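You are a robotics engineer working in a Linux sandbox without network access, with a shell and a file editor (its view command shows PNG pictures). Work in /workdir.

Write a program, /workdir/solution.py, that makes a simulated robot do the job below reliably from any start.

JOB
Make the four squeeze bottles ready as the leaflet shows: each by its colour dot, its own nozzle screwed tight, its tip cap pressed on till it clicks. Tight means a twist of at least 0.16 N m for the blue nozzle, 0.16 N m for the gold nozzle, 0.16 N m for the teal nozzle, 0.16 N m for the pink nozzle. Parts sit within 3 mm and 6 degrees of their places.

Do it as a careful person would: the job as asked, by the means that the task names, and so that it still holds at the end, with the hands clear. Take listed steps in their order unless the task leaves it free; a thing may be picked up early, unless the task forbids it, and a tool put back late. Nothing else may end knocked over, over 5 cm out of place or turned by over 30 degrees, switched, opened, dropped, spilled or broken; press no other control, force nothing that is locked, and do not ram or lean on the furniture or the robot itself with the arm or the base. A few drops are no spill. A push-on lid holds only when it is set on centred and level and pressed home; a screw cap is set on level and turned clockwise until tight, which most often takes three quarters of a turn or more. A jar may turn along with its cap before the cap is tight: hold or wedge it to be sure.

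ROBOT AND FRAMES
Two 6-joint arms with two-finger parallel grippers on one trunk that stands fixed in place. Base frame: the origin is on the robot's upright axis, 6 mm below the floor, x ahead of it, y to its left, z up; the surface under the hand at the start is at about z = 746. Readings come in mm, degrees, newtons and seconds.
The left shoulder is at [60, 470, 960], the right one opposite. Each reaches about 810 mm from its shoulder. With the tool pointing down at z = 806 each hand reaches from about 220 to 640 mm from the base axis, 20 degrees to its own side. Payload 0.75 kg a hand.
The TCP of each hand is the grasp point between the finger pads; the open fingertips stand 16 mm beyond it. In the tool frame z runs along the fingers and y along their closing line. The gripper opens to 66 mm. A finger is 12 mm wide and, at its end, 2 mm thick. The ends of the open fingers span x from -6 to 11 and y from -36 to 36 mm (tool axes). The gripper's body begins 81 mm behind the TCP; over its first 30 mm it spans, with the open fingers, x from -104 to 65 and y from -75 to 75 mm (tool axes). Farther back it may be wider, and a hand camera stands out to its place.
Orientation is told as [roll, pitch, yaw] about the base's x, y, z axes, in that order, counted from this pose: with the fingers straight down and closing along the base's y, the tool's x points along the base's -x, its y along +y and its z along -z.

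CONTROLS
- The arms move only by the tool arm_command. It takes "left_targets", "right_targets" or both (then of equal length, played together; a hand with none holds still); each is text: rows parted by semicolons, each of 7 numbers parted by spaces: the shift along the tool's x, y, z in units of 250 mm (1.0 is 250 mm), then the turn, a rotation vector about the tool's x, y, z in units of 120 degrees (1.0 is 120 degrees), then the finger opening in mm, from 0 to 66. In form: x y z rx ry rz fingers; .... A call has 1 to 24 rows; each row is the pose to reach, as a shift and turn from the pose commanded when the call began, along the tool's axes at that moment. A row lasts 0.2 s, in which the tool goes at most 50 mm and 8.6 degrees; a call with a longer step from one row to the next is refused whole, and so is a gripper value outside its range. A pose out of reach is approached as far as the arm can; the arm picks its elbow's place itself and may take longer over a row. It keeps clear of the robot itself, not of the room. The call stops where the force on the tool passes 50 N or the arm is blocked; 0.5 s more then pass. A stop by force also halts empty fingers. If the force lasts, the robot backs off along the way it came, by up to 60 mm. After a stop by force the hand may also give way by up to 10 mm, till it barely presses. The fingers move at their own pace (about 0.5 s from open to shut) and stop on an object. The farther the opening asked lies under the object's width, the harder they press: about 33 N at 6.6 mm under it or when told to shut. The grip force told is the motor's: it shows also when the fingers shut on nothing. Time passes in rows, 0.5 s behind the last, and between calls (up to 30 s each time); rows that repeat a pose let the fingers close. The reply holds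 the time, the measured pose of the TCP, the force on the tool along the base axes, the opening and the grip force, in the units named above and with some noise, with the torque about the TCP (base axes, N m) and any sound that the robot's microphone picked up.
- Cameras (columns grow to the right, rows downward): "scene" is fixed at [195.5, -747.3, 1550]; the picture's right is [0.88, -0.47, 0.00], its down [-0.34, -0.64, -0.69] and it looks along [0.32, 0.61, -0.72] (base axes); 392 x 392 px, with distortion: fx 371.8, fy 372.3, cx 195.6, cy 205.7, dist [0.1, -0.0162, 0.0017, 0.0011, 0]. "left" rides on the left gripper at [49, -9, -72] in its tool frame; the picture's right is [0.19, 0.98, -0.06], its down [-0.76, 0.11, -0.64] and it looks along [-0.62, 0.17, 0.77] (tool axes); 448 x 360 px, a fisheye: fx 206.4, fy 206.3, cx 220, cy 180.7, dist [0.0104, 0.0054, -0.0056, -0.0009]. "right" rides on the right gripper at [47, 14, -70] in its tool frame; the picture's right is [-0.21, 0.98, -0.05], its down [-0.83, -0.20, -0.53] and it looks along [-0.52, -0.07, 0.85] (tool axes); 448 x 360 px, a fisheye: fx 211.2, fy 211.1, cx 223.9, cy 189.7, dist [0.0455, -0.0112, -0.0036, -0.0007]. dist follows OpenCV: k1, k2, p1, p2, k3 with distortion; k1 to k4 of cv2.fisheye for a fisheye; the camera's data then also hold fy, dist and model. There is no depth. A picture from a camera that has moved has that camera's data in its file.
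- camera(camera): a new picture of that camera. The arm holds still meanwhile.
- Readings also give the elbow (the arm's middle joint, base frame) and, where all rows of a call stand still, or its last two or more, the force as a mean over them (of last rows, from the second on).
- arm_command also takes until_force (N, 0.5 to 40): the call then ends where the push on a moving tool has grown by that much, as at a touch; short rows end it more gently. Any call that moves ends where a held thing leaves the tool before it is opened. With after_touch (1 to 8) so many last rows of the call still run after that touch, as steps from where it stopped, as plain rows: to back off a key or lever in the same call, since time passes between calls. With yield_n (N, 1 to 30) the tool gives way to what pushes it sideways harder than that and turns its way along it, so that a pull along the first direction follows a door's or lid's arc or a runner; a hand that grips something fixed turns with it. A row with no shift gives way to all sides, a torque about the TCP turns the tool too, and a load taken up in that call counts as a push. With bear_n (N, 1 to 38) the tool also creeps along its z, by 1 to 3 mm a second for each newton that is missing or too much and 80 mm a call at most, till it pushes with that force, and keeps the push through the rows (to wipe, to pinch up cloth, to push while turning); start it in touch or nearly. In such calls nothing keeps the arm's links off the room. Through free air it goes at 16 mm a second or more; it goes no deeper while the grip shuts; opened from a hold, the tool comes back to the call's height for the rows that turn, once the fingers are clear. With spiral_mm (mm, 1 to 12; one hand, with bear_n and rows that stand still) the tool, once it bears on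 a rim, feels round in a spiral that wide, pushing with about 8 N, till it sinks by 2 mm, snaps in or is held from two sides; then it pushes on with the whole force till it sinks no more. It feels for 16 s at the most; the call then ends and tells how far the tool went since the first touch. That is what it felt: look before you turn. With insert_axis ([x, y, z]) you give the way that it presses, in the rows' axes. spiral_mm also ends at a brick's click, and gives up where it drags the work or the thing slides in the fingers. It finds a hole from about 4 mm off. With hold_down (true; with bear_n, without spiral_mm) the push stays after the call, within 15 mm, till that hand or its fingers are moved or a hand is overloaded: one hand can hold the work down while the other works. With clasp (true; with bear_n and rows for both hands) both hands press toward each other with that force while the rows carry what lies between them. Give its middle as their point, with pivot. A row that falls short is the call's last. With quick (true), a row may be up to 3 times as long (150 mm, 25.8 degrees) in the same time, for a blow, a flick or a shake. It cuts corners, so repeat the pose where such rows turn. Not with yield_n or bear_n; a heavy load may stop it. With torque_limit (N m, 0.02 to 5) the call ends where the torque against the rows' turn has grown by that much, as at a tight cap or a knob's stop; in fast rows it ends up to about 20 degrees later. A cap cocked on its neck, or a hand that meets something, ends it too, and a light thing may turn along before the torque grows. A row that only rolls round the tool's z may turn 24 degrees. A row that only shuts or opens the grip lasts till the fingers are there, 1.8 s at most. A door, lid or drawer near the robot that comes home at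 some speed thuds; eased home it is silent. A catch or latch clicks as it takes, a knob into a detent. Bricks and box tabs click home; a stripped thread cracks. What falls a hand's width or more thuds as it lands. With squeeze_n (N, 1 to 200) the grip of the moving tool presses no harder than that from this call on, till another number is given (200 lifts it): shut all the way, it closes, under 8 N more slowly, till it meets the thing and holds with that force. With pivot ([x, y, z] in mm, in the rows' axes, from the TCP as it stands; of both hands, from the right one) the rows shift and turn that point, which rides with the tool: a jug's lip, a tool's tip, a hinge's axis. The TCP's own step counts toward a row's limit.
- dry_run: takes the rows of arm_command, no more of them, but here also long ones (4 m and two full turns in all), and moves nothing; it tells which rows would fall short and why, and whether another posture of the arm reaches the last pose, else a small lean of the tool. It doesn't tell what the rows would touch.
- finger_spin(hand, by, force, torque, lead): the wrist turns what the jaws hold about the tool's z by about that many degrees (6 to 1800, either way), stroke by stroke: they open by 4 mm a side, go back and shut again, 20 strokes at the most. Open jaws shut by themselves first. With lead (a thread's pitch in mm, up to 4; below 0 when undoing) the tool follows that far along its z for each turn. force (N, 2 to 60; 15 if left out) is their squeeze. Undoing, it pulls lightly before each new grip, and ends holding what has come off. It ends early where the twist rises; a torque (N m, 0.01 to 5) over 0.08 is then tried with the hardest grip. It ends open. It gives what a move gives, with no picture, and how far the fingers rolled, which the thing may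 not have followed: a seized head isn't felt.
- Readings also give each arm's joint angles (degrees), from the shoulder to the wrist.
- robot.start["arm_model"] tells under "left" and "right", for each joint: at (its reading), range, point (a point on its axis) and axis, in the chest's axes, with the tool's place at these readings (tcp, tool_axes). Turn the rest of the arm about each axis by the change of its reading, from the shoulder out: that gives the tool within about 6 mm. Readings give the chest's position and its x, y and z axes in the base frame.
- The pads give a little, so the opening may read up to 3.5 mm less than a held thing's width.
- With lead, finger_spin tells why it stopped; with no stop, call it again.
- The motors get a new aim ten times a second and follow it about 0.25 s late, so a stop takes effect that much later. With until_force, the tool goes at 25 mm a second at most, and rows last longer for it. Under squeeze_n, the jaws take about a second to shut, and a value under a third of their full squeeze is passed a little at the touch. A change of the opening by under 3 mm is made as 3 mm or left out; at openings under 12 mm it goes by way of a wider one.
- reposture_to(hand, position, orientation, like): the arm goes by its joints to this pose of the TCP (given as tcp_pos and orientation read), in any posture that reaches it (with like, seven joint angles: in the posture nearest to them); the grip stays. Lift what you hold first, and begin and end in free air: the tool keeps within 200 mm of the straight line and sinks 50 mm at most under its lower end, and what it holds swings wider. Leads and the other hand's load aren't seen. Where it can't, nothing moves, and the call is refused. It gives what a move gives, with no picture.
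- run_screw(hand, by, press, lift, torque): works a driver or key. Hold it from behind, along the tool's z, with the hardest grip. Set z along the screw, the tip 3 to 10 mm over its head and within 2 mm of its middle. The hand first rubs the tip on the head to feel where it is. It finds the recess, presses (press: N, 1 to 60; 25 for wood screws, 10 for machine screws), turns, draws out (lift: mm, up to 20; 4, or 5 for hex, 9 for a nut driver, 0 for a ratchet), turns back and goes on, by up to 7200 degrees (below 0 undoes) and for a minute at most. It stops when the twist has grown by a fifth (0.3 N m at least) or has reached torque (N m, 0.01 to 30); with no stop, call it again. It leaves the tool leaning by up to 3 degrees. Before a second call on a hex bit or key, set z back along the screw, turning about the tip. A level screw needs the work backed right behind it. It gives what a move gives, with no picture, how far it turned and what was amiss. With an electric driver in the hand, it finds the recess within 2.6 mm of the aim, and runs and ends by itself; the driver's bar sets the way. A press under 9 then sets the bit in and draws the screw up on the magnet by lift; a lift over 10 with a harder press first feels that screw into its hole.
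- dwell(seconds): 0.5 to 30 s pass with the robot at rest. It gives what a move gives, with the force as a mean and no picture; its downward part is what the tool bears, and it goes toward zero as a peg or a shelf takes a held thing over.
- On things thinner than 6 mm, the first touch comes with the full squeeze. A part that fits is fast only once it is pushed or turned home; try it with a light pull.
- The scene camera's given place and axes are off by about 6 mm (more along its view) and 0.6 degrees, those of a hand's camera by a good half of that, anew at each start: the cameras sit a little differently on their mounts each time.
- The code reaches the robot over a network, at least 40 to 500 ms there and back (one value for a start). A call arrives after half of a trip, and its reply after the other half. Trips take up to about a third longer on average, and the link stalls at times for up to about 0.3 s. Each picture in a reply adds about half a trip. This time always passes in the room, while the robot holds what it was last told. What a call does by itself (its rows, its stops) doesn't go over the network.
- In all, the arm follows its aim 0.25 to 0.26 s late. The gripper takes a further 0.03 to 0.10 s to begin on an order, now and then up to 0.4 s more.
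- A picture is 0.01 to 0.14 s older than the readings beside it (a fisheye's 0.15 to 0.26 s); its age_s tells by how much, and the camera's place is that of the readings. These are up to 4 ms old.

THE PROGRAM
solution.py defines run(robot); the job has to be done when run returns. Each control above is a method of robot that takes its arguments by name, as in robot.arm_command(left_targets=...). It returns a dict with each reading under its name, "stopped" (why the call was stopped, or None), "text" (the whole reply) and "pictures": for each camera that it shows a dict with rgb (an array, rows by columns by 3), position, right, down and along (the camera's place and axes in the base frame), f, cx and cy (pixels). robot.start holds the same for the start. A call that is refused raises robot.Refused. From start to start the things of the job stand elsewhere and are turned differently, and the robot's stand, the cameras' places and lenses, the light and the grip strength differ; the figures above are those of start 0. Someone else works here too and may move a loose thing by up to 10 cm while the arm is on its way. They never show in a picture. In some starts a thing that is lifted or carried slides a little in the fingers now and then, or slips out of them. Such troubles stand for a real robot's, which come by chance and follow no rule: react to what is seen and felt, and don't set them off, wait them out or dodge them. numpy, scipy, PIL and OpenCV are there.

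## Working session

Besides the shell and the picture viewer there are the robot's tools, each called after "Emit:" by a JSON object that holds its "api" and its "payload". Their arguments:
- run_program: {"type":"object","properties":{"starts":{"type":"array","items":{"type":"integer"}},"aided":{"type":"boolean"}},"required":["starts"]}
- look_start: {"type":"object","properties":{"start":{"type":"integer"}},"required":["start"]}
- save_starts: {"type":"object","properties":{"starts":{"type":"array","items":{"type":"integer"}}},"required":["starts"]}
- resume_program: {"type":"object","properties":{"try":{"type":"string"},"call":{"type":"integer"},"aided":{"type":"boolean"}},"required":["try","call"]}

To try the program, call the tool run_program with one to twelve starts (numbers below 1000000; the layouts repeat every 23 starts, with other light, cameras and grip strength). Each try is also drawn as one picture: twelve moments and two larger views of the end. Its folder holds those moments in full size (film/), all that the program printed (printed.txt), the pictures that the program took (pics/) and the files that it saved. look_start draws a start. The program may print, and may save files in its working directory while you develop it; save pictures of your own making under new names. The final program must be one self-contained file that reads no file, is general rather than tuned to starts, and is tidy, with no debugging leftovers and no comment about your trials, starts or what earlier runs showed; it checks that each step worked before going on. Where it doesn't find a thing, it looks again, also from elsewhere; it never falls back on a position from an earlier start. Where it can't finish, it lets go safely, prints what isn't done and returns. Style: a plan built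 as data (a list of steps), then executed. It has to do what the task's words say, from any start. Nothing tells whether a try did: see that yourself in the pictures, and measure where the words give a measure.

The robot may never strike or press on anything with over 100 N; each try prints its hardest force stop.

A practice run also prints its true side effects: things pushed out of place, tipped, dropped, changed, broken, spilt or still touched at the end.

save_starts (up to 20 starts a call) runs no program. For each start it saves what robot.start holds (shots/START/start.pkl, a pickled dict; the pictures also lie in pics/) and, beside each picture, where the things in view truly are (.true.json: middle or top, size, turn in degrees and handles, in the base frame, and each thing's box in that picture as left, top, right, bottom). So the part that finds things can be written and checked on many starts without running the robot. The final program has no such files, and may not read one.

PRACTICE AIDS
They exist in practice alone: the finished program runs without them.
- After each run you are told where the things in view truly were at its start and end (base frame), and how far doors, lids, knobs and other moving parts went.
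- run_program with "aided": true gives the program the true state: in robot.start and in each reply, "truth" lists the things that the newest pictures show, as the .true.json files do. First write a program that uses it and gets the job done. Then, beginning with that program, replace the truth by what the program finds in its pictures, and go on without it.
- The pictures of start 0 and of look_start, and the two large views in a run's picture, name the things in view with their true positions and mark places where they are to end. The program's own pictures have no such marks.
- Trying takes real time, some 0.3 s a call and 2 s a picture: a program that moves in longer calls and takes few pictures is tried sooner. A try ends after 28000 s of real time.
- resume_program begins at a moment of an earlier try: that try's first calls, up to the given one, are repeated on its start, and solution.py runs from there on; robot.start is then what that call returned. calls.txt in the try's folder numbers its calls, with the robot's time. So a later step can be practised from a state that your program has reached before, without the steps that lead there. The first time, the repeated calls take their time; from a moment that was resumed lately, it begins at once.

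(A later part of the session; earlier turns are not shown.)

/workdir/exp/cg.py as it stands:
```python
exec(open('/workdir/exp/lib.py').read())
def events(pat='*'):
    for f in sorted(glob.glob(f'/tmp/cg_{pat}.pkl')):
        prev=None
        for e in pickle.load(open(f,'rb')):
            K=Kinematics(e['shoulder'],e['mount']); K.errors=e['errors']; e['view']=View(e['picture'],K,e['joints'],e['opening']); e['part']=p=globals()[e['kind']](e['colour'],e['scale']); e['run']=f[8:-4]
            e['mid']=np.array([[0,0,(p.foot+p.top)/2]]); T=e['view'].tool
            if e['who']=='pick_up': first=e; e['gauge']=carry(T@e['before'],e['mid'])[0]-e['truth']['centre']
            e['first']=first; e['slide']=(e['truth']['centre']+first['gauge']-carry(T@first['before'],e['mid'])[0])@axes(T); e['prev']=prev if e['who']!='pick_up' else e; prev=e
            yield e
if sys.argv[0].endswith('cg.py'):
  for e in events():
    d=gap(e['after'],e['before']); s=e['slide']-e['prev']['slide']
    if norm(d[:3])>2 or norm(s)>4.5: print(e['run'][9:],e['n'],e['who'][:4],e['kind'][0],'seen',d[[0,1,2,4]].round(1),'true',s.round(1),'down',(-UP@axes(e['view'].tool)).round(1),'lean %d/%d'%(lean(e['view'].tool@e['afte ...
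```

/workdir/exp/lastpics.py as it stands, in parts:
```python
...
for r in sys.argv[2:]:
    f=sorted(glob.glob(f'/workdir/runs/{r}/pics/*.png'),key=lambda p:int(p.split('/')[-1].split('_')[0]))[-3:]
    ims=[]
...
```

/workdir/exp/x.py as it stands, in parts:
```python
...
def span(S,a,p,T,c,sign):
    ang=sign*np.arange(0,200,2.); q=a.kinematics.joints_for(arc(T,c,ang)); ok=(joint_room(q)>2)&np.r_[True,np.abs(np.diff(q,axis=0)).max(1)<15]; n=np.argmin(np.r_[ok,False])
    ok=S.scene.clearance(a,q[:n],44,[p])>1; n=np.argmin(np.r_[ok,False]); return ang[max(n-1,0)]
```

View /workdir/runs/069_start403/film.png

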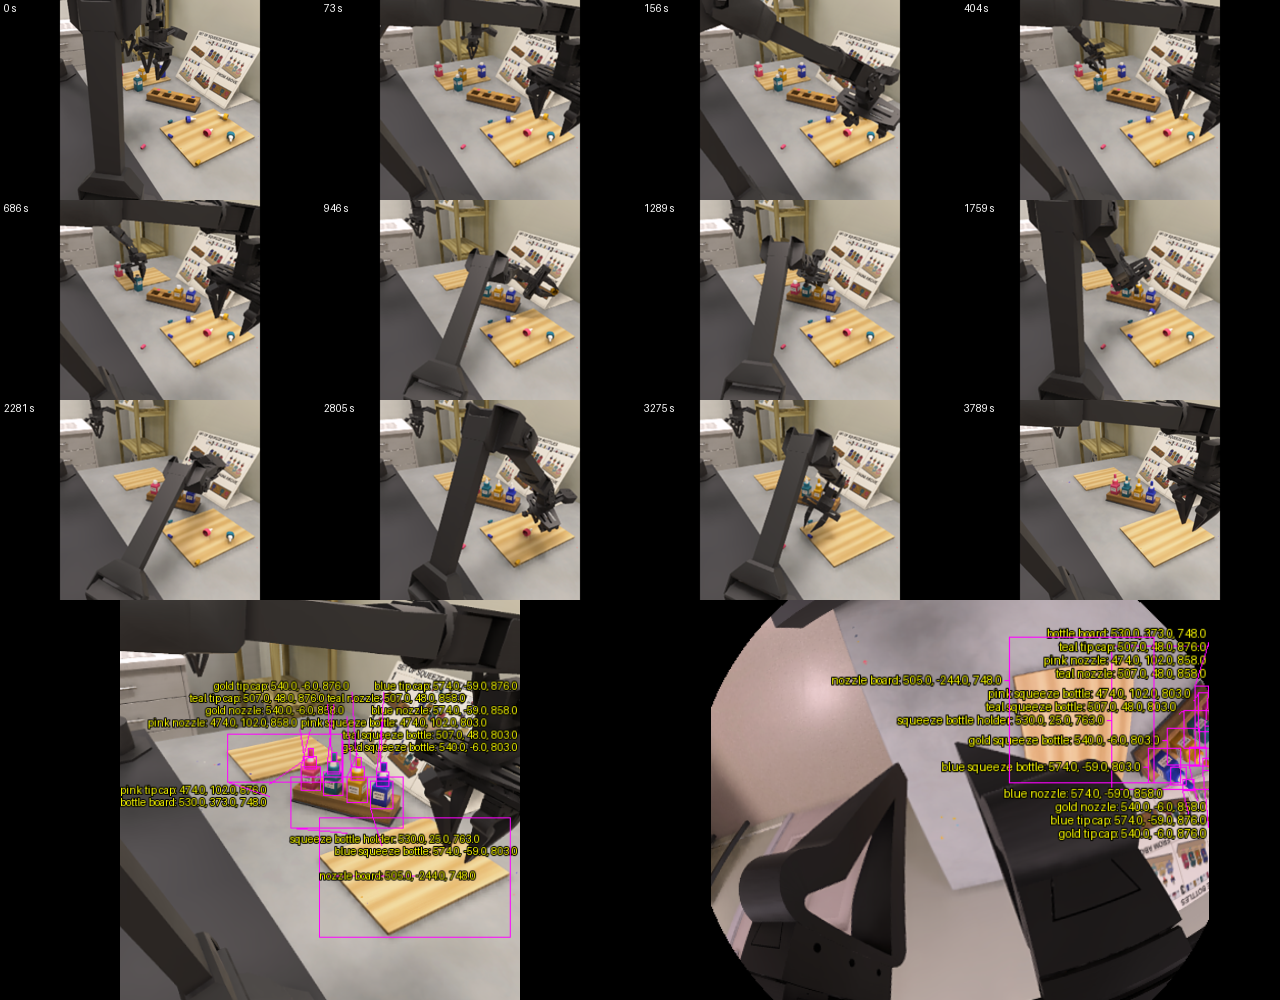

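```bash
cd /workdir; cat > exp/span.py <<'E'
# span.py run t0 t1 out: the program's pictures between two robot times
import sys,glob,cv2,numpy as np
r,t0,t1,out=sys.argv[1],float(sys.argv[2]),float(sys.argv[3]),sys.argv[4]
T=[(int(l.split()[0]),float(l.split()[1])) for l in open(f'/workdir/runs/{r}/calls.txt') if l.strip().endswith('camera')]
f=sorted(glob.glob(f'/workdir/runs/{r}/pics/*.png'),key=lambda p:int(p.split('/')[-1].split('_')[0]))[-len(T):]
ims=[]
w=int(sys.argv[5]) if len(sys.argv)>5 else 224
for (n,t),p in zip(T,f):
    if t0<=t<=t1:
        im=cv2.resize(cv2.imread(p),(w,w*180//224),interpolation=cv2.INTER_AREA); cv2.putText(im,f'{n} {t:.0f}s {p.split("_")[-1][0]}',(5,14),0,0.45,(0,0,255),1); ims.append(im)
c=1344//w
while len(ims)%c: ims.append(ims[0]*0)
cv2.imwrite(f'/workdir/v/{out}.png',np.vstack([np.hstack(ims[i:i+c]) for i in range(0,len(ims),c)])); print(len(ims))
E
python3 exp/span.py 069_start403 1800 2330 s403
```

```text
18
```

View /workdir/v/s403.png

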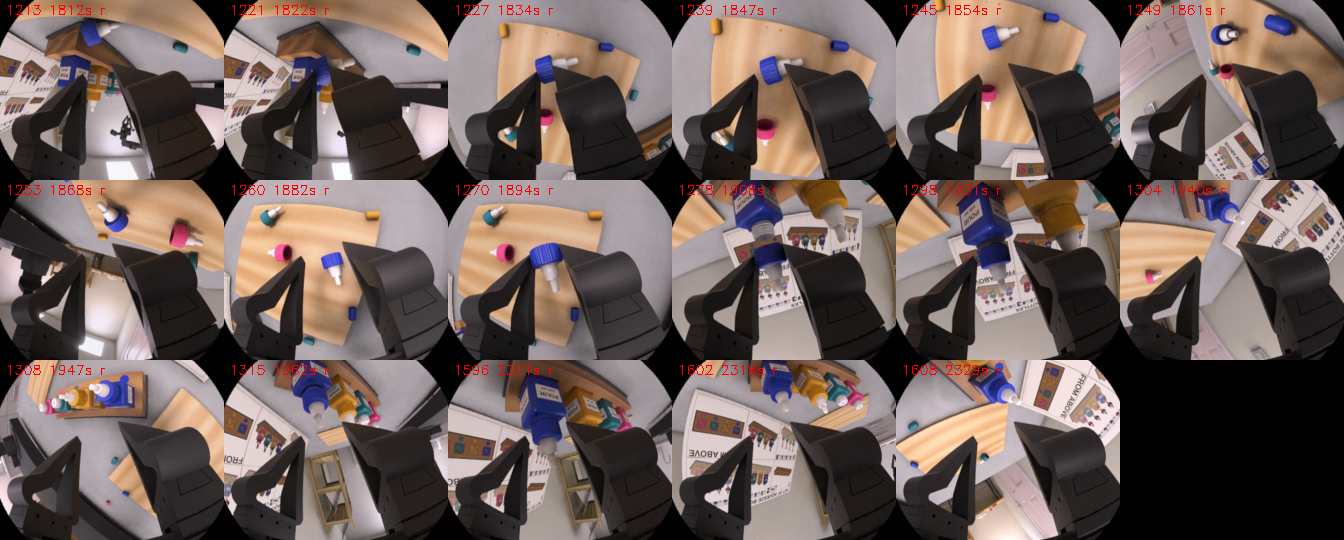

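```bash
cd /workdir; python3 exp/span.py 069_start403 1340 1600 s403
```

```text
24
```

View /workdir/v/s403.png

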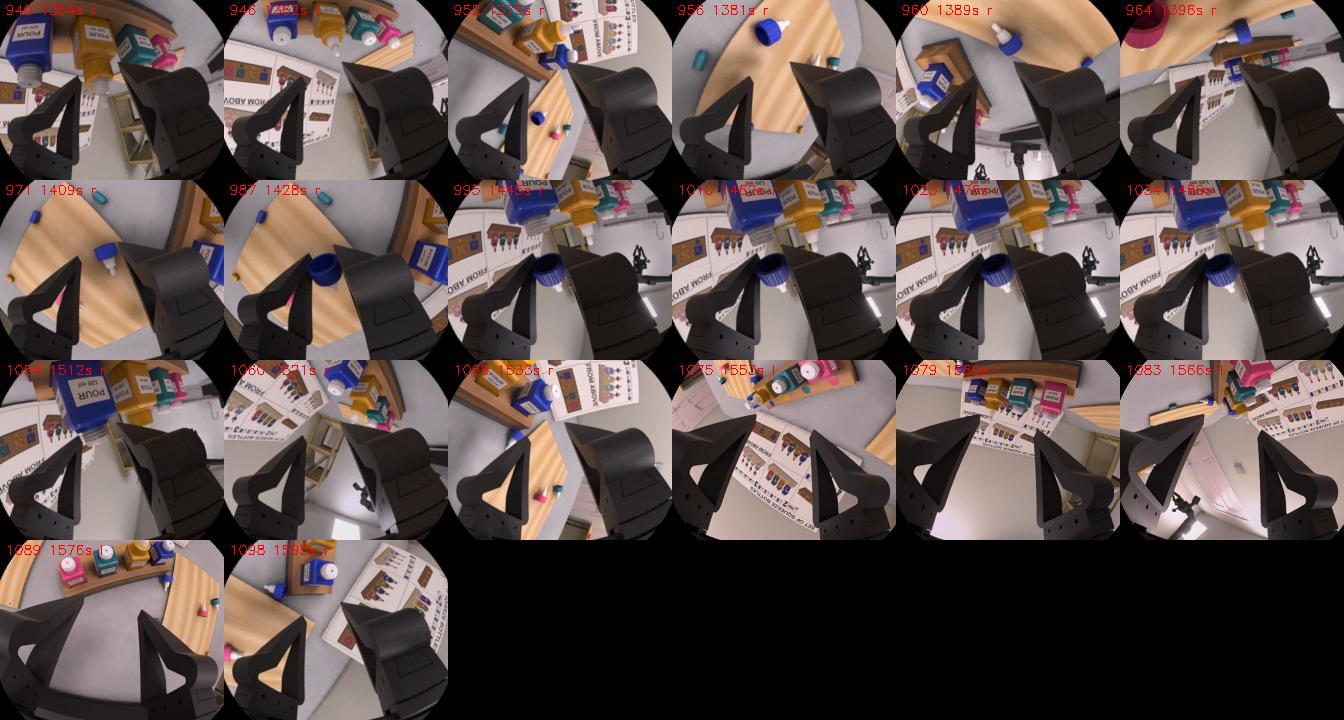

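```bash
cd /workdir; python3 exp/span.py 069_start403 1405 1515 s403 448; sed -n 971,996p runs/069_start403/calls.txt | tr '\n' ';'; sed -n '/^class Part/,$p' src/p5_parts.py | head -190
```

```text
9
971 1409.4 s camera;972 1410.7 s reposture_to;973 1412.0 s dwell;974 1413.0 s reposture_to;975 1414.3 s dwell;976 1415.3 s reposture_to;977 1416.7 s dwell;978 1417.7 s reposture_to;979 1419.1 s dwell;980 1420.2 s reposture_to;981 1421.5 s dwell;982 1422.5 s reposture_to;983 1423.8 s dwell;984 1425.8 s arm_command;985 1426.9 s reposture_to;986 1428.2 s dwell;987 1428.5 s camera;988 1429.7 s reposture_to;989 1434.7 s arm_command;990 1435.7 s reposture_to;991 1440.8 s arm_command;992 1442.2 s dwell;993 1443.2 s reposture_to;994 1444.5 s dwell;995 1444.8 s camera;996 1446.1 s reposture_to;class Part:
    """A loose part. The sizes are those of a set whose holder is 280 mm long."""

    NAME = ""
    BODY, WHITE = [], []           # corners of the coloured and of the white pieces
    RESTS = ()                     # the leans at which it can lie on the table
    SPINS = range(0, 360, 10)      # turns about its axis that make no difference
    SEAT = 0.0                     # its height over the holder's top when it is set in its place
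    ENTRY = 0.0                    # how far it sinks from the rim to its seat

    def __init__(self, colour, scale):
        self.colour, self.scale = colour, scale
        self.shape = Solid([Piece(scale * corners, colour) for corners in self.BODY]
                           + [Piece(scale * corners, "white") for corners in self.WHITE])
        self.body = self.shape.pieces[0].corners
        self.radius = self.body[:, 0].max()
        self.foot, self.top = self.shape.corners[:, 2].min(), self.shape.corners[:, 2].max()
        self.round = len(self.SPINS) > 4
        self.pose = None
        self.seated, self.fast = False, False      # whether it is on its seat; whether tight or clicked there
        self.turned = 0                            # how far it has been turned there

    def __str__(self):
        return f"{self.colour} {self.NAME}"

    @property
    def sunk(self):
        """How far it has sunk since it was set in its place."""
        return 0.0

    def resting(self, spot, rotation):
        """The pose in which its lowest point is level with the spot."""
        return frame(spot - (rotation[..., 2, :] @ self.shape.corners.T).min(-1)[..., None] * UP, rotation)

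    def at_rest(self, pose):
        """The pose with its lean set to that of a rest, if it is close to one."""
        change = min(np.subtract(self.RESTS, lean(pose)), key=abs)
        return nudged(pose, np.r_[0, 0, 0, unit(np.cross(UP, pose[:3, 2])) * change * (abs(change) < 75 / self.radius)])

    def variants(self, pose):
        """The pose, and those that a fit may mistake for it."""
        swivels = about("z", [0, -25, 25, -50, 50, 90]) @ axes(pose)
        others = [swivels @ about("x", 180), about("y", self.RESTS)] if self.round else []
        return frame(place(pose), np.vstack([swivels, *others]))

    def floor(self, pose):
        return carry(pose, self.shape.corners)[:, 2].min()

    def balls(self):
        """Balls (x, y, z, radius) along its axis that cover it."""
        return grid([0], [0], np.linspace(self.foot + 0.6 * self.radius, self.top - 0.6 * self.radius, 5), [1.3 * self.radius])

    def alike(self, pose):
        """The poses that cannot be told from this one."""
        if self.round:
            pose = frame(place(pose), about("z", heading(pose[:3, 2])) @ about("y", lean(pose)))
        return pose @ frame(rotation=about("z", self.SPINS))

    def nearest_alike(self, pose, other):
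        """Of the poses that cannot be told from this one, the one nearest to the other."""
        relative = axes(pose).T @ axes(other)
        spin = np.degrees(np.arctan2(relative[1, 0] - relative[0, 1], relative[0, 0] + relative[1, 1]))
        return pose @ frame(rotation=about("z", spin if self.round else 90 * round(spin / 90)))


PITCHES = np.arange(-140, 141, 10)


def sighting_cost(pitch):
    """Low at the pitches at which the camera sees the held part from its side, with the seat below it."""
    return max(abs(pitch - 30) - 12, 0) / 10 + 4 * (pitch < 0)


class Bottle(Part):
    NAME, RESTS, SPINS = "bottle", (0, 90), range(0, 360, 90)
    SEAT, ENTRY = 12.2, 28.0
    BODY = [rounded_box([19.8, 19.8, 40.2], 4.9), lathe([(16, 40.2), (11, 45.4)])]
    WHITE = [lathe([(11.2, 45.4), (11.2, 56.5)])]

    @cached_property
    def grasps(self):
        by_body = [Grasp(across_axis(pitch, 28 * self.scale, 14), 2 * self.radius, abs(pitch) / 40, -min(pitch, 0) / 20)
                   for pitch in PITCHES]
        pitches = (-90, -45, -30, 30, 45, 55, 65, 90, 115)
        heights = 47.5 * self.scale + np.abs(about("z", pitches)[:, :2, 0]) @ [4, 4.8]     # the fingertips end above its shoulder
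        by_neck = [Grasp(across_axis(pitch, height, 4, spin), 22.4 * self.scale, 8 + abs(pitch) / 20, 30)
                   for pitch, height in zip(pitches, heights) for spin in range(0, 90, 15)]
        by_foot = [Grasp(across_axis(pitch, -22 * self.scale, 14), 2 * self.radius, 30, np.inf) for pitch in PITCHES if abs(pitch) > 75]
        return by_body + by_neck + by_foot


class Nozzle(Part):
    NAME, RESTS = "nozzle", (0, 90, 114)
    SEAT, ENTRY = 70.1, 6.8
    THREAD, LEAD = 6.0, 3.0      # how far it sinks as it is screwed on: in all, and in one turn
    TURNS = 360 * THREAD / LEAD
    grip_height = 0.0            # how much higher than usual it is gripped for turning
    BODY = [lathe([(14.85, -8.2), (14.85, 8.2)])]
    WHITE = [lathe([(9.1, 8.2), (6.2, 22.6)]), lathe([(3.5, 22.6), (3.5, 34.2), (2.7, 35.2)])]

    @cached_property
    def grasps(self):
        heights = np.maximum(about("z", np.abs(PITCHES))[:, :2, 0] @ [7.5, 4.8] - 6.3, 0)     # the fingertips end above its foot
        by_collar = [Grasp(across_axis(pitch, height, 7.5), 2 * self.radius, 0, sighting_cost(pitch)) for pitch, height in zip(PITCHES, heights)]
        by_edge = [Grasp(along_axis(side, -10 * self.scale), 16.4 * self.scale, 20, np.inf) for side in (-1, 1)]
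        by_tip = [Grasp(across_axis(pitch, 28 * self.scale, 1), 7 * self.scale, 25, np.inf, 8) for pitch in range(-70, 71, 5)]
        return by_collar + by_edge + by_tip

    @property
    def sunk(self):
        return self.THREAD * (1 if self.fast else min(self.turned / self.TURNS, 1))

    @cached_property
    def turning_grasps(self):
        """Grasps so high on the collar that the fingertips stay off the bottle's shoulder."""
        pitches = PITCHES[np.abs(PITCHES) < 85]
        heights = np.abs(about("z", pitches)[:, :2, 0]) @ [6, 8.5] - 3.5
        return [Grasp(across_axis(pitch, height, 6), 2 * self.radius) for pitch, height in zip(pitches, heights)]


class Cap(Part):
    NAME, RESTS = "tip cap", (0, 90, 180)
    SEAT, ENTRY = 97.1, 12.6
    BODY = [lathe([(6.45, -10.4), (6.45, 7.3), (4.5, 10.4)])]

    @cached_property
    def grasps(self):
        cosine, sine = np.abs(about("z", PITCHES)[:, :2, 0].T)
        overreach = np.where(sine > 0.4, np.minimum((self.radius - 0.8 - 4.8 * cosine) / (sine + 1e-6), 6), 6)
        by_sides = [Grasp(across_axis(pitch, 0, over), 2 * self.radius, 6 / over + cost, sighting_cost(pitch), spare)
                    for pitch, over in zip(PITCHES, overreach) for spare, cost in ((14, 0), (7, 12))]
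        return by_sides + [Grasp(along_axis(side, over), 2 * self.top, 18 - 2 * over, np.inf) for side in (-1, 1) for over in (1.5, 4)]

    @cached_property
    def pressing_grasps(self):
        """Poses in which the lowest edge of the shut fingers rests on its top."""
        return [Grasp(shifted(across_axis(pitch, self.top, 0), [1 + 5.9 * np.sign(pitch), 0, 0]), 0, (pitch / 22) ** 2, spare=0)
                for pitch in range(-50, 71, 10)]


KINDS = (Bottle, Nozzle, Cap)


def overlap(hull, pixels):
    """How well the hull of the pixels matches a hull, from 0 to 1."""
    other = cv2.convexHull(pixels.astype(np.float32))
    common = cv2.intersectConvexConvex(hull, other)[0]
    return common / (cv2.contourArea(hull) + cv2.contourArea(other) - common + 1e-6)


def leads(part, views, masks, level, allowed):
    """Where patches of its colour suggest that the part lies: for each such place, its likeliest poses."""
    attitudes = np.vstack([grid(range(0, 360, 15) if rest % 180 else [0] if part.round else range(0, 90, 15), [rest])
                           for rest in part.RESTS])
    poses = part.resting(level * UP, about("z", attitudes[:, 0]) @ about("y", attitudes[:, 1]))
    hints = []
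    for view, mask in zip(views, masks):
        for hull, middle in view.patches[part.colour]:
            spots = view.on_level(middle, poses[:, 2, 3])
            width = np.sqrt(cv2.contourArea(hull)) * norm(spots[0] - place(view.pose)) / view.focal[0]
            if 0.9 < width / part.radius < 4.5 and mask[int(middle[1]), int(middle[0])] and allowed(spots[0]):
                merits = np.array([overlap(hull, pixels) for pixels in view.project(carry(frame(spots, axes(poses)), part.body))])
                hints.append((merits, spots, view))
    groups = []
    for merits, spots, view in sorted((hint for hint in hints if hint[0].max() > 0.45), key=lambda hint: -hint[0].max()):
        for centre, group in groups:
            if norm(spots - centre).min() < 10 + part.radius:
                group.setdefault(view, (merits ** 4, spots))
                break
        else:
            groups.append((spots[merits.argmax()], {view: (merits ** 4, spots)}))
    found = []
    for _, group in groups:
        merits, spots = map(np.array, zip(*group.values()))
        sights = spots - np.array([place(view.pose) for view in group])[:, None]
        across = 1.02 * np.eye(3) - unit(sights)[..., None] * unit(sights)[..., None, :]     # a view tells little along its ray
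        weights = across * ((merits + 1e-6) / norm(sights) ** 2)[..., None, None]
        spots = np.linalg.solve(weights.sum(0), (weights @ spots[..., None]).sum(0))[..., 0]
        spots[:, 2] = poses[:, 2, 3]
        found.append((merits.sum(0).max(), frame(spots, axes(poses))[np.argsort(-merits.sum(0))]))
    return [likely for _, likely in sorted(found, key=lambda lead: -lead[0])]


def distinct(poses, count):
    """The first few poses whose axes point different ways."""
    kept = []
    for pose in poses:
        if all(pose[:3, 2] @ other[:3, 2] < 0.8 for other in kept):
            kept.append(pose)
    return kept[:count]
```

View /workdir/v/s403.png

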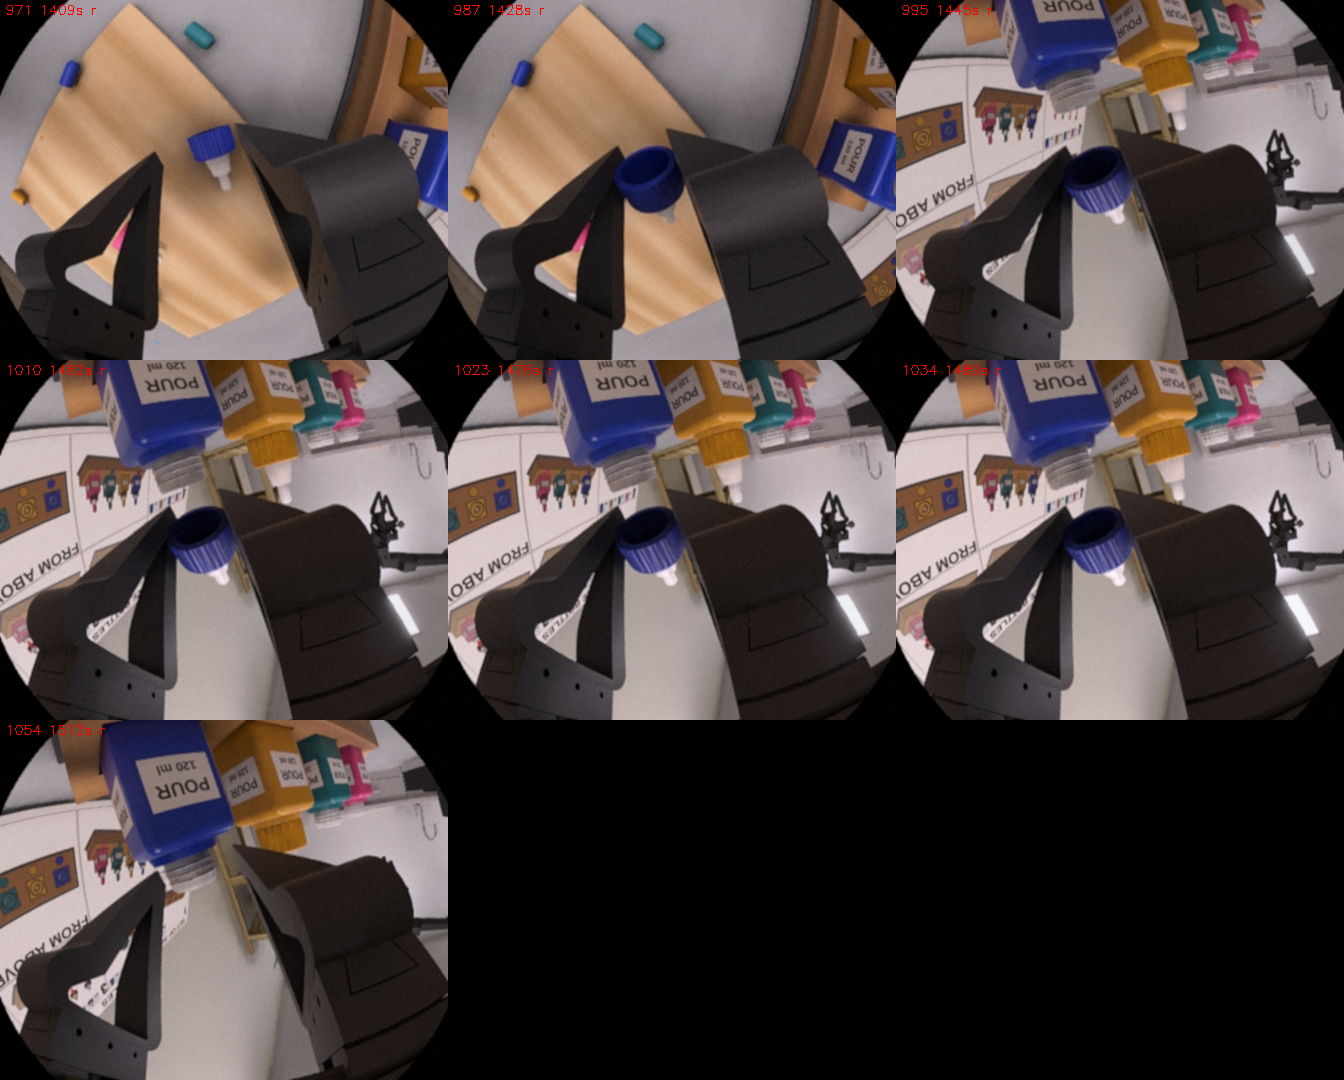

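```bash
cd /workdir/exp; ls -la cg* rp.py *.pkl 2>/dev/null | head -30; cat rp.py; cat $(ls -t cg*.py | head -1); ls ../runs/068_start300 | head -80 | tr '\n' ' '; ls ../runs/*/log.pkl | wc -l; cat dev.py | head -70
```

```text
-rw-r--r-- 1 agent agent    1134 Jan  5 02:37 cg.py
-rw-r--r-- 1 agent agent     691 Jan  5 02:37 cg2.py
-rw-r--r-- 1 agent agent    1209 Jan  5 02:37 cg3.py
-rw-r--r-- 1 agent agent     701 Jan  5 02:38 cg4.py
-rw-r--r-- 1 agent agent 4577275 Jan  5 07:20 col.pkl
-rw-r--r-- 1 agent agent     645 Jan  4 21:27 err_006_start12.pkl
-rw-r--r-- 1 agent agent     645 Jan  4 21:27 err_006_start20.pkl
-rw-r--r-- 1 agent agent     645 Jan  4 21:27 err_006_start8.pkl
-rw-r--r-- 1 agent agent    1096 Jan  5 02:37 rp.py
# rp.py run: replays a run with its own program, and saves the inputs of every check_grip and sight_seat
import sys,pickle,io,contextlib
run=sys.argv[1]; src=open(f'/workdir/runs/{run}/solution.py').read(); src=src[:src.index('import pickle as _pk')]; exec(src)
lib=open('/workdir/exp/lib.py').read(); exec(lib[lib.index('def load('):lib.index("exec(open('/workdir/exp/dev.py")]); _run=globals()['run']
R=Replay(sys.argv[1]); out=[]; cg=Worker.check_grip
def cg2(s,a):
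    p,g=a.load,a.grip; v=cg(s,a); r=R.R[R.n][1]; T={t['name']:t for t in r['truth']}
    out.append(dict(n=R.n,who=sys._getframe(1).f_code.co_name,kind=type(p).__name__,colour=p.colour,scale=p.scale,before=g,after=a.grip,picture=a.picture,joints=a.joints,opening=a.opening,shoulder=a.kinematics.shoulder,mount=a.kinematics.camera_mount,errors=a.kinematics.errors,truth=T.get(str(p).replace('bottle','squeeze bottle')))); return v
Worker.check_grip=cg2
try:
    with contextlib.redirect_stdout(io.StringIO()): _run(R)
except End as e: print(sys.argv[1],'end',e,len(out))
pickle.dump(out,open(f'/tmp/cg_{sys.argv[1]}.pkl','wb'))
import pickle,numpy as np
np.set_printoptions(precision=2,suppress=True,linewidth=200)
O=sum((pickle.load(open(f'/tmp/cg3_{h}.pkl','rb')) for h in (0,1)),[])
for k in 'BNC':
    for s in (0,3,6,10):
        X=[o for o in O if o[2]==k and o[3]==s]; g=np.array([(o[5]-o[4])*(o[6]>2) for o in X]); P=[0,10,50,90,97,100]
        print(k,s,len(X),'gain',np.percentile(g,P),'err fit',np.percentile([np.linalg.norm(o[7][:3]) for o in X],[50,90]),'slid',np.percentile([np.linalg.norm(o[8][:3]) for o in X],[50,90,100]),'xy',np.percentile([np.linalg.norm(o[7][:2]) for o in X],[90]),np.percentile([np.linalg.norm(o[8][:2]) for o in X],[90]),'ang',np.percentile([np.linalg.norm(o[8][3:]) for o in X],[90,100]))
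calls.txt film film.png fits.pkl log.pkl moves.pkl pics printed.txt solution.py state1003.pkl state1175.pkl state1297.pkl state1423.pkl state1551.pkl state1688.pkl state1779.pkl state1837.pkl state1935.pkl state1998.pkl state2059.pkl state2120.pkl state2237.pkl state2291.pkl state235.pkl state310.pkl state381.pkl state452.pkl state523.pkl state655.pkl state876.pkl trace.txt 25
import pickle as _pk, time as _time, traceback as _tb, sys as _sys
np.set_printoptions(precision=2,suppress=True,linewidth=200)
class Logged:
    def __init__(s,r): s._r=r; s.start=r.start; s.Refused=r.Refused; s.state=dict(r.start); s.log=[('start',r.start)]; s.n=0; s.truth={t['name']:t for t in r.start.get('truth',[])}; s.moves=[]
    def __getattr__(s,k):
        if k.startswith('__'): raise AttributeError(k)
        f=getattr(s._r,k)
        def g(**kw):
            try: r=f(**kw)
            except s.Refused as e: print('[%d] REFUSED'%s.n,k,str(e)[:150]); raise
            s.n+=1; s.state.update(r); s.truth.update({t['name']:t for t in r.get('truth',[])})
            if k=='camera': s.log.append((_sys._getframe(2).f_code.co_name,dict(s.state,n=s.n)))
            else: s.moves.append((s.n,k,kw,dict({a:b for a,b in r.items() if a not in('truth','pictures')},tr={t['name']:(*t['centre'],t['tilt'],t['yaw']) for t in r.get('truth',[])})))
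            return r
        return g
    def save(s): _pk.dump(s.log,open('log.pkl','wb')); _pk.dump(s.moves,open('moves.pkl','wb'))
def tname(p): return str(p).replace('bottle','squeeze bottle')
def gauge(robot,sc): return place(sc.holder.pose)-robot.truth['squeeze bottle holder']['centre']-[0,0,20*sc.holder.shape.scale]
def terr(robot,sc,p,pose=None):
    pose=p.pose if pose is None else pose
    if pose is None: return 'NONE'
    t=robot.truth.get(tname(p))
    if t is None: return '?'
    return '%s l%.0f/%d'%(np.round(carry(pose,[[0,0,(p.foot+p.top)/2]])[0]-gauge(robot,sc)-t['centre']).astype(int),lean(pose),t['tilt'])
def dump_state(S):
    sc=S.scene; K=[a.kinematics for a in S.arms]
    return _pk.loads(_pk.dumps(dict(arms=[dict({k:v for k,v in vars(a).items() if k not in('robot','kinematics','load','reply')},errors=a.kinematics.errors,mount=a.kinematics.camera_mount,load=a.load and str(a.load)) for a in S.arms],
      holder=(sc.holder.pose,sc.holder.shape.scale,[(K.index(x[0]),)+x[1:] for x in sc.holder.sightings]),leaflet=sc.leaflet and (sc.leaflet.pose,sc.leaflet.half),relief=sc.relief.astype(np.uint8),flat=np.minimum(sc.flat,255).astype(np.uint8),
      parts={str(p):{k:v for k,v in vars(p).items() if k not in('shape','grasps','body','turning_grasps','pressing_grasps')} for p in sc.parts.values()},extra={k:v for k,v in vars(sc).items() if k in('dots','sides')})))
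def load_state(S,d):
    sc=S.scene; K=[a.kinematics for a in S.arms]; sc.holder.pose=d['holder'][0]; sc.holder.shape=HolderShape(d['holder'][1]); sc.holder.sightings=[(K[x[0]],)+x[1:] for x in d['holder'][2]]
    sc.leaflet=d['leaflet'] and Block(*d['leaflet']); sc.relief=d['relief']*1.; sc.flat=d['flat']*1.; sc.dots=('blue','gold','teal','pink'); vars(sc).update(d['extra'])
    sc.parts={(k,c):k(c,d['holder'][1]) for k in (Bottle,Nozzle,Cap) for c in COLOURS}; N={str(p):p for p in sc.parts.values()}
    for n,p in N.items(): vars(p).update(d['parts'][n])
    ys=[p.pose[1,3] for p in N.values() if p.pose is not None and p.pose[0,3]>350]
    if 'sides' not in d['extra']: sc.sides=np.array([min(-450,min(ys)-130),max(450,max(ys)+130)])
    for a,x in zip(S.arms,d['arms']):
        x=dict(x); a.kinematics.errors=x.pop('errors'); a.kinematics.camera_mount=x.pop('mount'); a.load=N.get(x.pop('load')); vars(a).update(x); a.aim=a.joints if a.aim is None else a.aim
def resumed(robot,cls,run,n):
    now=dict(pictures={h:robot._r.camera(camera=h)['pictures'][h] for h in HANDS}); now.update({k:v for k,v in robot.start.items() if k!='pictures'}); robot.start=now; robot.state=dict(now); robot.log=[('start',now)]; robot.n=n
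    S=cls(robot); d=_pk.load(open(f'/workdir/runs/{run}/state{n}.pkl','rb')); load_state(S,d); robot.truth=dict(d['truth'],**robot.truth); _pk.dump(d,open(f'state{n}.pkl','wb')); return S
def checkpoint(robot,S,folder='.'): _pk.dump(dict(dump_state(S),truth=robot.truth),open(f'{folder}/state{robot.n}.pkl','wb'))
```

```bash
cd /workdir/exp; nproc; ls ../runs/*/log.pkl | cut -d/ -f3 | tr '\n' ' '; (time (seq 300 311 | OMP_NUM_THREADS=1 timeout 560 xargs -P $(nproc) -I{} python3 rp.py 068_start{})) 2>&1 | tail -20; ls -la /tmp/cg_*
```

```text
2
031_start5 032_start5 037_start2 038_start7 040_start16 041_start16 042_start16 043_start13 046_start62 047_start47 048_start55 053_start105 054_start105 068_start300 068_start301 068_start302 068_start303 068_start304 068_start305 068_start306 068_start307 068_start308 068_start309 068_start310 068_start311 068_start301 end (2093, 'reposture_to') 24
068_start300 end (1766, 'reposture_to') 28
068_start302 end (2568, 'reposture_to') 26
068_start303 end (2626, 'reposture_to') 57
068_start304 end (1708, 'reposture_to') 26
068_start305 end (2179, 'reposture_to') 22
068_start306 end (1821, 'reposture_to') 22
068_start307 end (1684, 'reposture_to') 20
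068_start308 end (2659, 'reposture_to') 32
068_start310 end (2062, 'reposture_to') 25
068_start309 end (2242, 'reposture_to') 30
068_start311 end (1920, 'reposture_to') 21

real	7m6.850s
user	13m26.952s
sys	0m3.752s
-rw-r--r-- 1 agent agent 16969801 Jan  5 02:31 /tmp/cg_043_start0.pkl
-rw-r--r-- 1 agent agent 21817640 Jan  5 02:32 /tmp/cg_043_start1.pkl
-rw-r--r-- 1 agent agent 17939307 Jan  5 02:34 /tmp/cg_043_start12.pkl
-rw-r--r-- 1 agent agent 23272878 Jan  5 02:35 /tmp/cg_043_start14.pkl
-rw-r--r-- 1 agent agent  9698385 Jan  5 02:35 /tmp/cg_043_start17.pkl
-rw-r--r-- 1 agent agent 10667959 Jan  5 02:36 /tmp/cg_043_start18.pkl
-rw-r--r-- 1 agent agent 10668049 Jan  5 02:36 /tmp/cg_043_start22.pkl
-rw-r--r-- 1 agent agent 14546871 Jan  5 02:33 /tmp/cg_043_start4.pkl
-rw-r--r-- 1 agent agent 10668126 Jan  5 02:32 /tmp/cg_043_start7.pkl
-rw-r--r-- 1 agent agent 12122354 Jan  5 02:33 /tmp/cg_043_start8.pkl
-rw-r--r-- 1 agent agent 12607430 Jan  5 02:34 /tmp/cg_043_start9.pkl
-rw-r--r-- 1 agent agent 13576984 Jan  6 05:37 /tmp/cg_068_start300.pkl
-rw-r--r-- 1 agent agent 11637720 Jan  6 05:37 /tmp/cg_068_start301.pkl
-rw-r--r-- 1 agent agent 12607182 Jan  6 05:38 /tmp/cg_068_start302.pkl
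-rw-r--r-- 1 agent agent 27635672 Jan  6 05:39 /tmp/cg_068_start303.pkl
-rw-r--r-- 1 agent agent 12607222 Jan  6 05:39 /tmp/cg_068_start304.pkl
-rw-r--r-- 1 agent agent 10667931 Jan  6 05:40 /tmp/cg_068_start305.pkl
-rw-r--r-- 1 agent agent 10668126 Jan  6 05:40 /tmp/cg_068_start306.pkl
-rw-r--r-- 1 agent agent  9698330 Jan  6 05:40 /tmp/cg_068_start307.pkl
-rw-r--r-- 1 agent agent 15516074 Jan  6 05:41 /tmp/cg_068_start308.pkl
-rw-r--r-- 1 agent agent 14546676 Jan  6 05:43 /tmp/cg_068_start309.pkl
-rw-r--r-- 1 agent agent 12122541 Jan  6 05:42 /tmp/cg_068_start310.pkl
-rw-r--r-- 1 agent agent 10183139 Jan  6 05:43 /tmp/cg_068_start311.pkl
```

```bash
cd /workdir; cat exp/cg3.py; sed -n '1,/^class Part/p' src/p5_parts.py
```

```text
exec(open('cg.py').read()); rng=np.random.default_rng(0); half=int(sys.argv[1]); out=[]
def both(p,view,expected):
    fit = fit_shape(p.shape, expected, [view], view.across(place(view.tool), 1.0, 0.4), (5, 3, 2, 1.5))
    down=-way_out(view.tool); closing=view.tool[:3,1]
    sliding=np.kron(np.eye(2),np.c_[np.cross(closing,down),closing,down])*[1,0.5,4,0.5,3,0.5]
    slid=max((fit_shape(p.shape,shifted(expected,d*down),[view],sliding,(8,5,3,2,1.5),expected=shifted(expected,d*down)) for d in (3,7,12)),key=lambda f:f.quality)
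    return fit,slid,down
for i,e in enumerate(events()):
    f=e['first']
    if i%2!=half or e['prev']['who']=='feel_way_in' and e['who']=='feel_way_in' or (e['run'][9:],f['n']) in(('22',1588),('4',554)) or e['run'][9:]=='17' and 600<e['n']<700: continue
    v,p=e['view'],e['part']; good=v.tool@(f['after'] if norm(gap(f['after'],f['before'])[:3])<2 else f['before'])
    for s in (0,3,6,10):
        ex=shifted(good,s*way_out(v.tool)); fit,slid,down=both(p,v,ex)
        out.append((e['run'][9:],e['n'],e['kind'][0],s,fit.quality,slid.quality,(place(slid.pose)-place(fit.pose))@down,gap(fit.pose,good),gap(slid.pose,good)))
pickle.dump(out,open(f'/tmp/cg3_{half}.pkl','wb'))
# ------------------------------------------------------------------------------------------------
# The loose parts. A part's z axis points up when it is fitted; its origin is the middle of its
# coloured body.
# ------------------------------------------------------------------------------------------------

def past_corner(a, b):
    """The distance from a square corner, given those from its two faces; negative inside."""
    return np.where((a > 0) & (b > 0), np.hypot(a, b), np.maximum(a, b))


@dataclass
class Block:
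    """A box, with the edges along its z axis rounded, that stands for a thing to keep clear of."""
    pose: np.ndarray
    half: np.ndarray
    rounding: float = 3.0

    def cloud(self, count=2):
        return carry(self.pose, self.half * grid(*[np.linspace(-1, 1, count)] * 3))

    def distance(self, points):
        x, y, end = np.moveaxis(np.abs((points - place(self.pose)) @ axes(self.pose)) - self.half, -1, 0)
        return past_corner(past_corner(x + self.rounding, y + self.rounding) - self.rounding, end)


class Piece:
    """A convex piece of one colour."""

    def __init__(self, corners, colour):
        self.corners, self.colour = corners, colour
        self.middle = corners.mean(0)
        self.faces = np.unique(ConvexHull(corners).equations.round(5), axis=0)

    def block(self, pose):
        low, high = self.corners.min(0), self.corners.max(0)
        rounding = (np.sqrt(2) * high[0] - norm(self.corners[:, :2]).max()) / (np.sqrt(2) - 1)
        return Block(pose @ frame((low + high) / 2), (high - low) / 2, rounding)

    def outline(self, eye):
        forward = unit(self.middle - eye)
        across = np.linalg.svd(forward[None])[2][1:]
        offsets = self.corners - eye
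        flat = offsets @ across.T / np.maximum(offsets @ forward, 1)[:, None]
        loop = self.corners[cv2.convexHull(flat.astype(np.float32) * 100, returnPoints=False)[:, 0]]
        sides = np.roll(loop, -1, 0) - loop
        lengths = norm(sides @ across.T) + 1e-9
        ends = np.cumsum(lengths)
        marks = np.linspace(0, ends[-1], int(np.clip(ends[-1] / 1.3, 16, 100)), endpoint=False)
        side = np.searchsorted(ends, marks, side="right")
        points = loop[side] + sides[side] * (1 - (ends[side] - marks) / lengths[side])[:, None]
        return points, unit(points - self.middle), unit(sides[side])

    def met_at(self, eye, points):
        """How far along the way from the eye to each point the piece is met; infinite if it is not."""
        speed = (points - eye) @ self.faces[:, :3].T + 1e-12
        times = -(self.faces[:, :3] @ eye + self.faces[:, 3]) / speed
        enters, leaves = np.where(speed < 0, times, 0).max(1), np.where(speed > 0, times, np.inf).min(1)
        return np.where(enters < leaves, enters, np.inf)


class Solid:
    """A shape made of convex pieces, among other pieces that may hide some of its outline."""

    def __init__(self, pieces, among=()):
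        self.pieces, self.among = pieces, list(among)
        self.corners = np.vstack([piece.corners for piece in pieces])

    def outline(self, eye):
        outlines = []
        for index, piece in enumerate(self.pieces):
            points, outward, along = piece.outline(eye)
            shown = np.ones(len(points), bool)
            for other in self.pieces + self.among:
                if other is not piece:
                    met = other.met_at(eye, points + 0.4 * outward)
                    shown &= met == np.inf if other.colour == piece.colour else met > 1
            outlines.append((points[shown], outward[shown], along[shown], np.full(shown.sum(), index)))
        return [np.concatenate(column) for column in zip(*outlines)]

    def edge_signal(self, view, lines, kinds):
        colours = sample(view.rgb, lines, cv2.INTER_CUBIC)
        tint = np.choose(kinds[:, None], [sample(view.tints[piece.colour], lines) for piece in self.pieces])
        inside, outside = tint[:, :-8], tint[:, 8:]
        shaded = np.array([piece.colour == "white" for piece in self.pieces])[kinds, None] * np.clip((inside - 0.45) * 5, 0, 0.35)
        return norm(colours[:, 5:-3] - colours[:, 3:-5]), np.clip((inside - outside) / 0.2, shaded, 1)


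def lathe(profile):
    """The corners of a round piece, from (radius, height) pairs."""
    spokes = about("z", np.arange(0, 360, 11.25))[..., 0]
    return np.vstack([radius * spokes + height * UP for radius, height in profile])


def rounded_box(half, radius):
    ball = unit(grid([0, 1], [0, 1], [0, 1])[1:])
    return np.vstack([signs * (np.array(half) - radius + radius * ball) for signs in grid([-1, 1], [-1, 1], [-1, 1])])


@dataclass
class Grasp:
    grip: np.ndarray     # the part's pose in the tool's frame
    width: float
    cost: float = 0.0
    fitting_cost: float = 0.0
    spare: float = 14.0  # how much wider than the part the fingers open

    @property
    def opening(self):
        return self.width + self.spare


def across_axis(pitch, height, overreach, spin=0):
    """A grip across a part's axis at that height. At pitch 0 the fingers come from the part's top."""
    return frame([1.7, 0, FINGER[0, 0] - overreach], about("y", 180 + pitch) @ about("z", spin)) @ frame(-height * UP)


def along_axis(side, overreach):
    """A grip in which the fingers close along a part's axis."""
    return frame([1.7, 0, FINGER[0, 0] - overreach], about("x", 90 * side))


class Part:
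```

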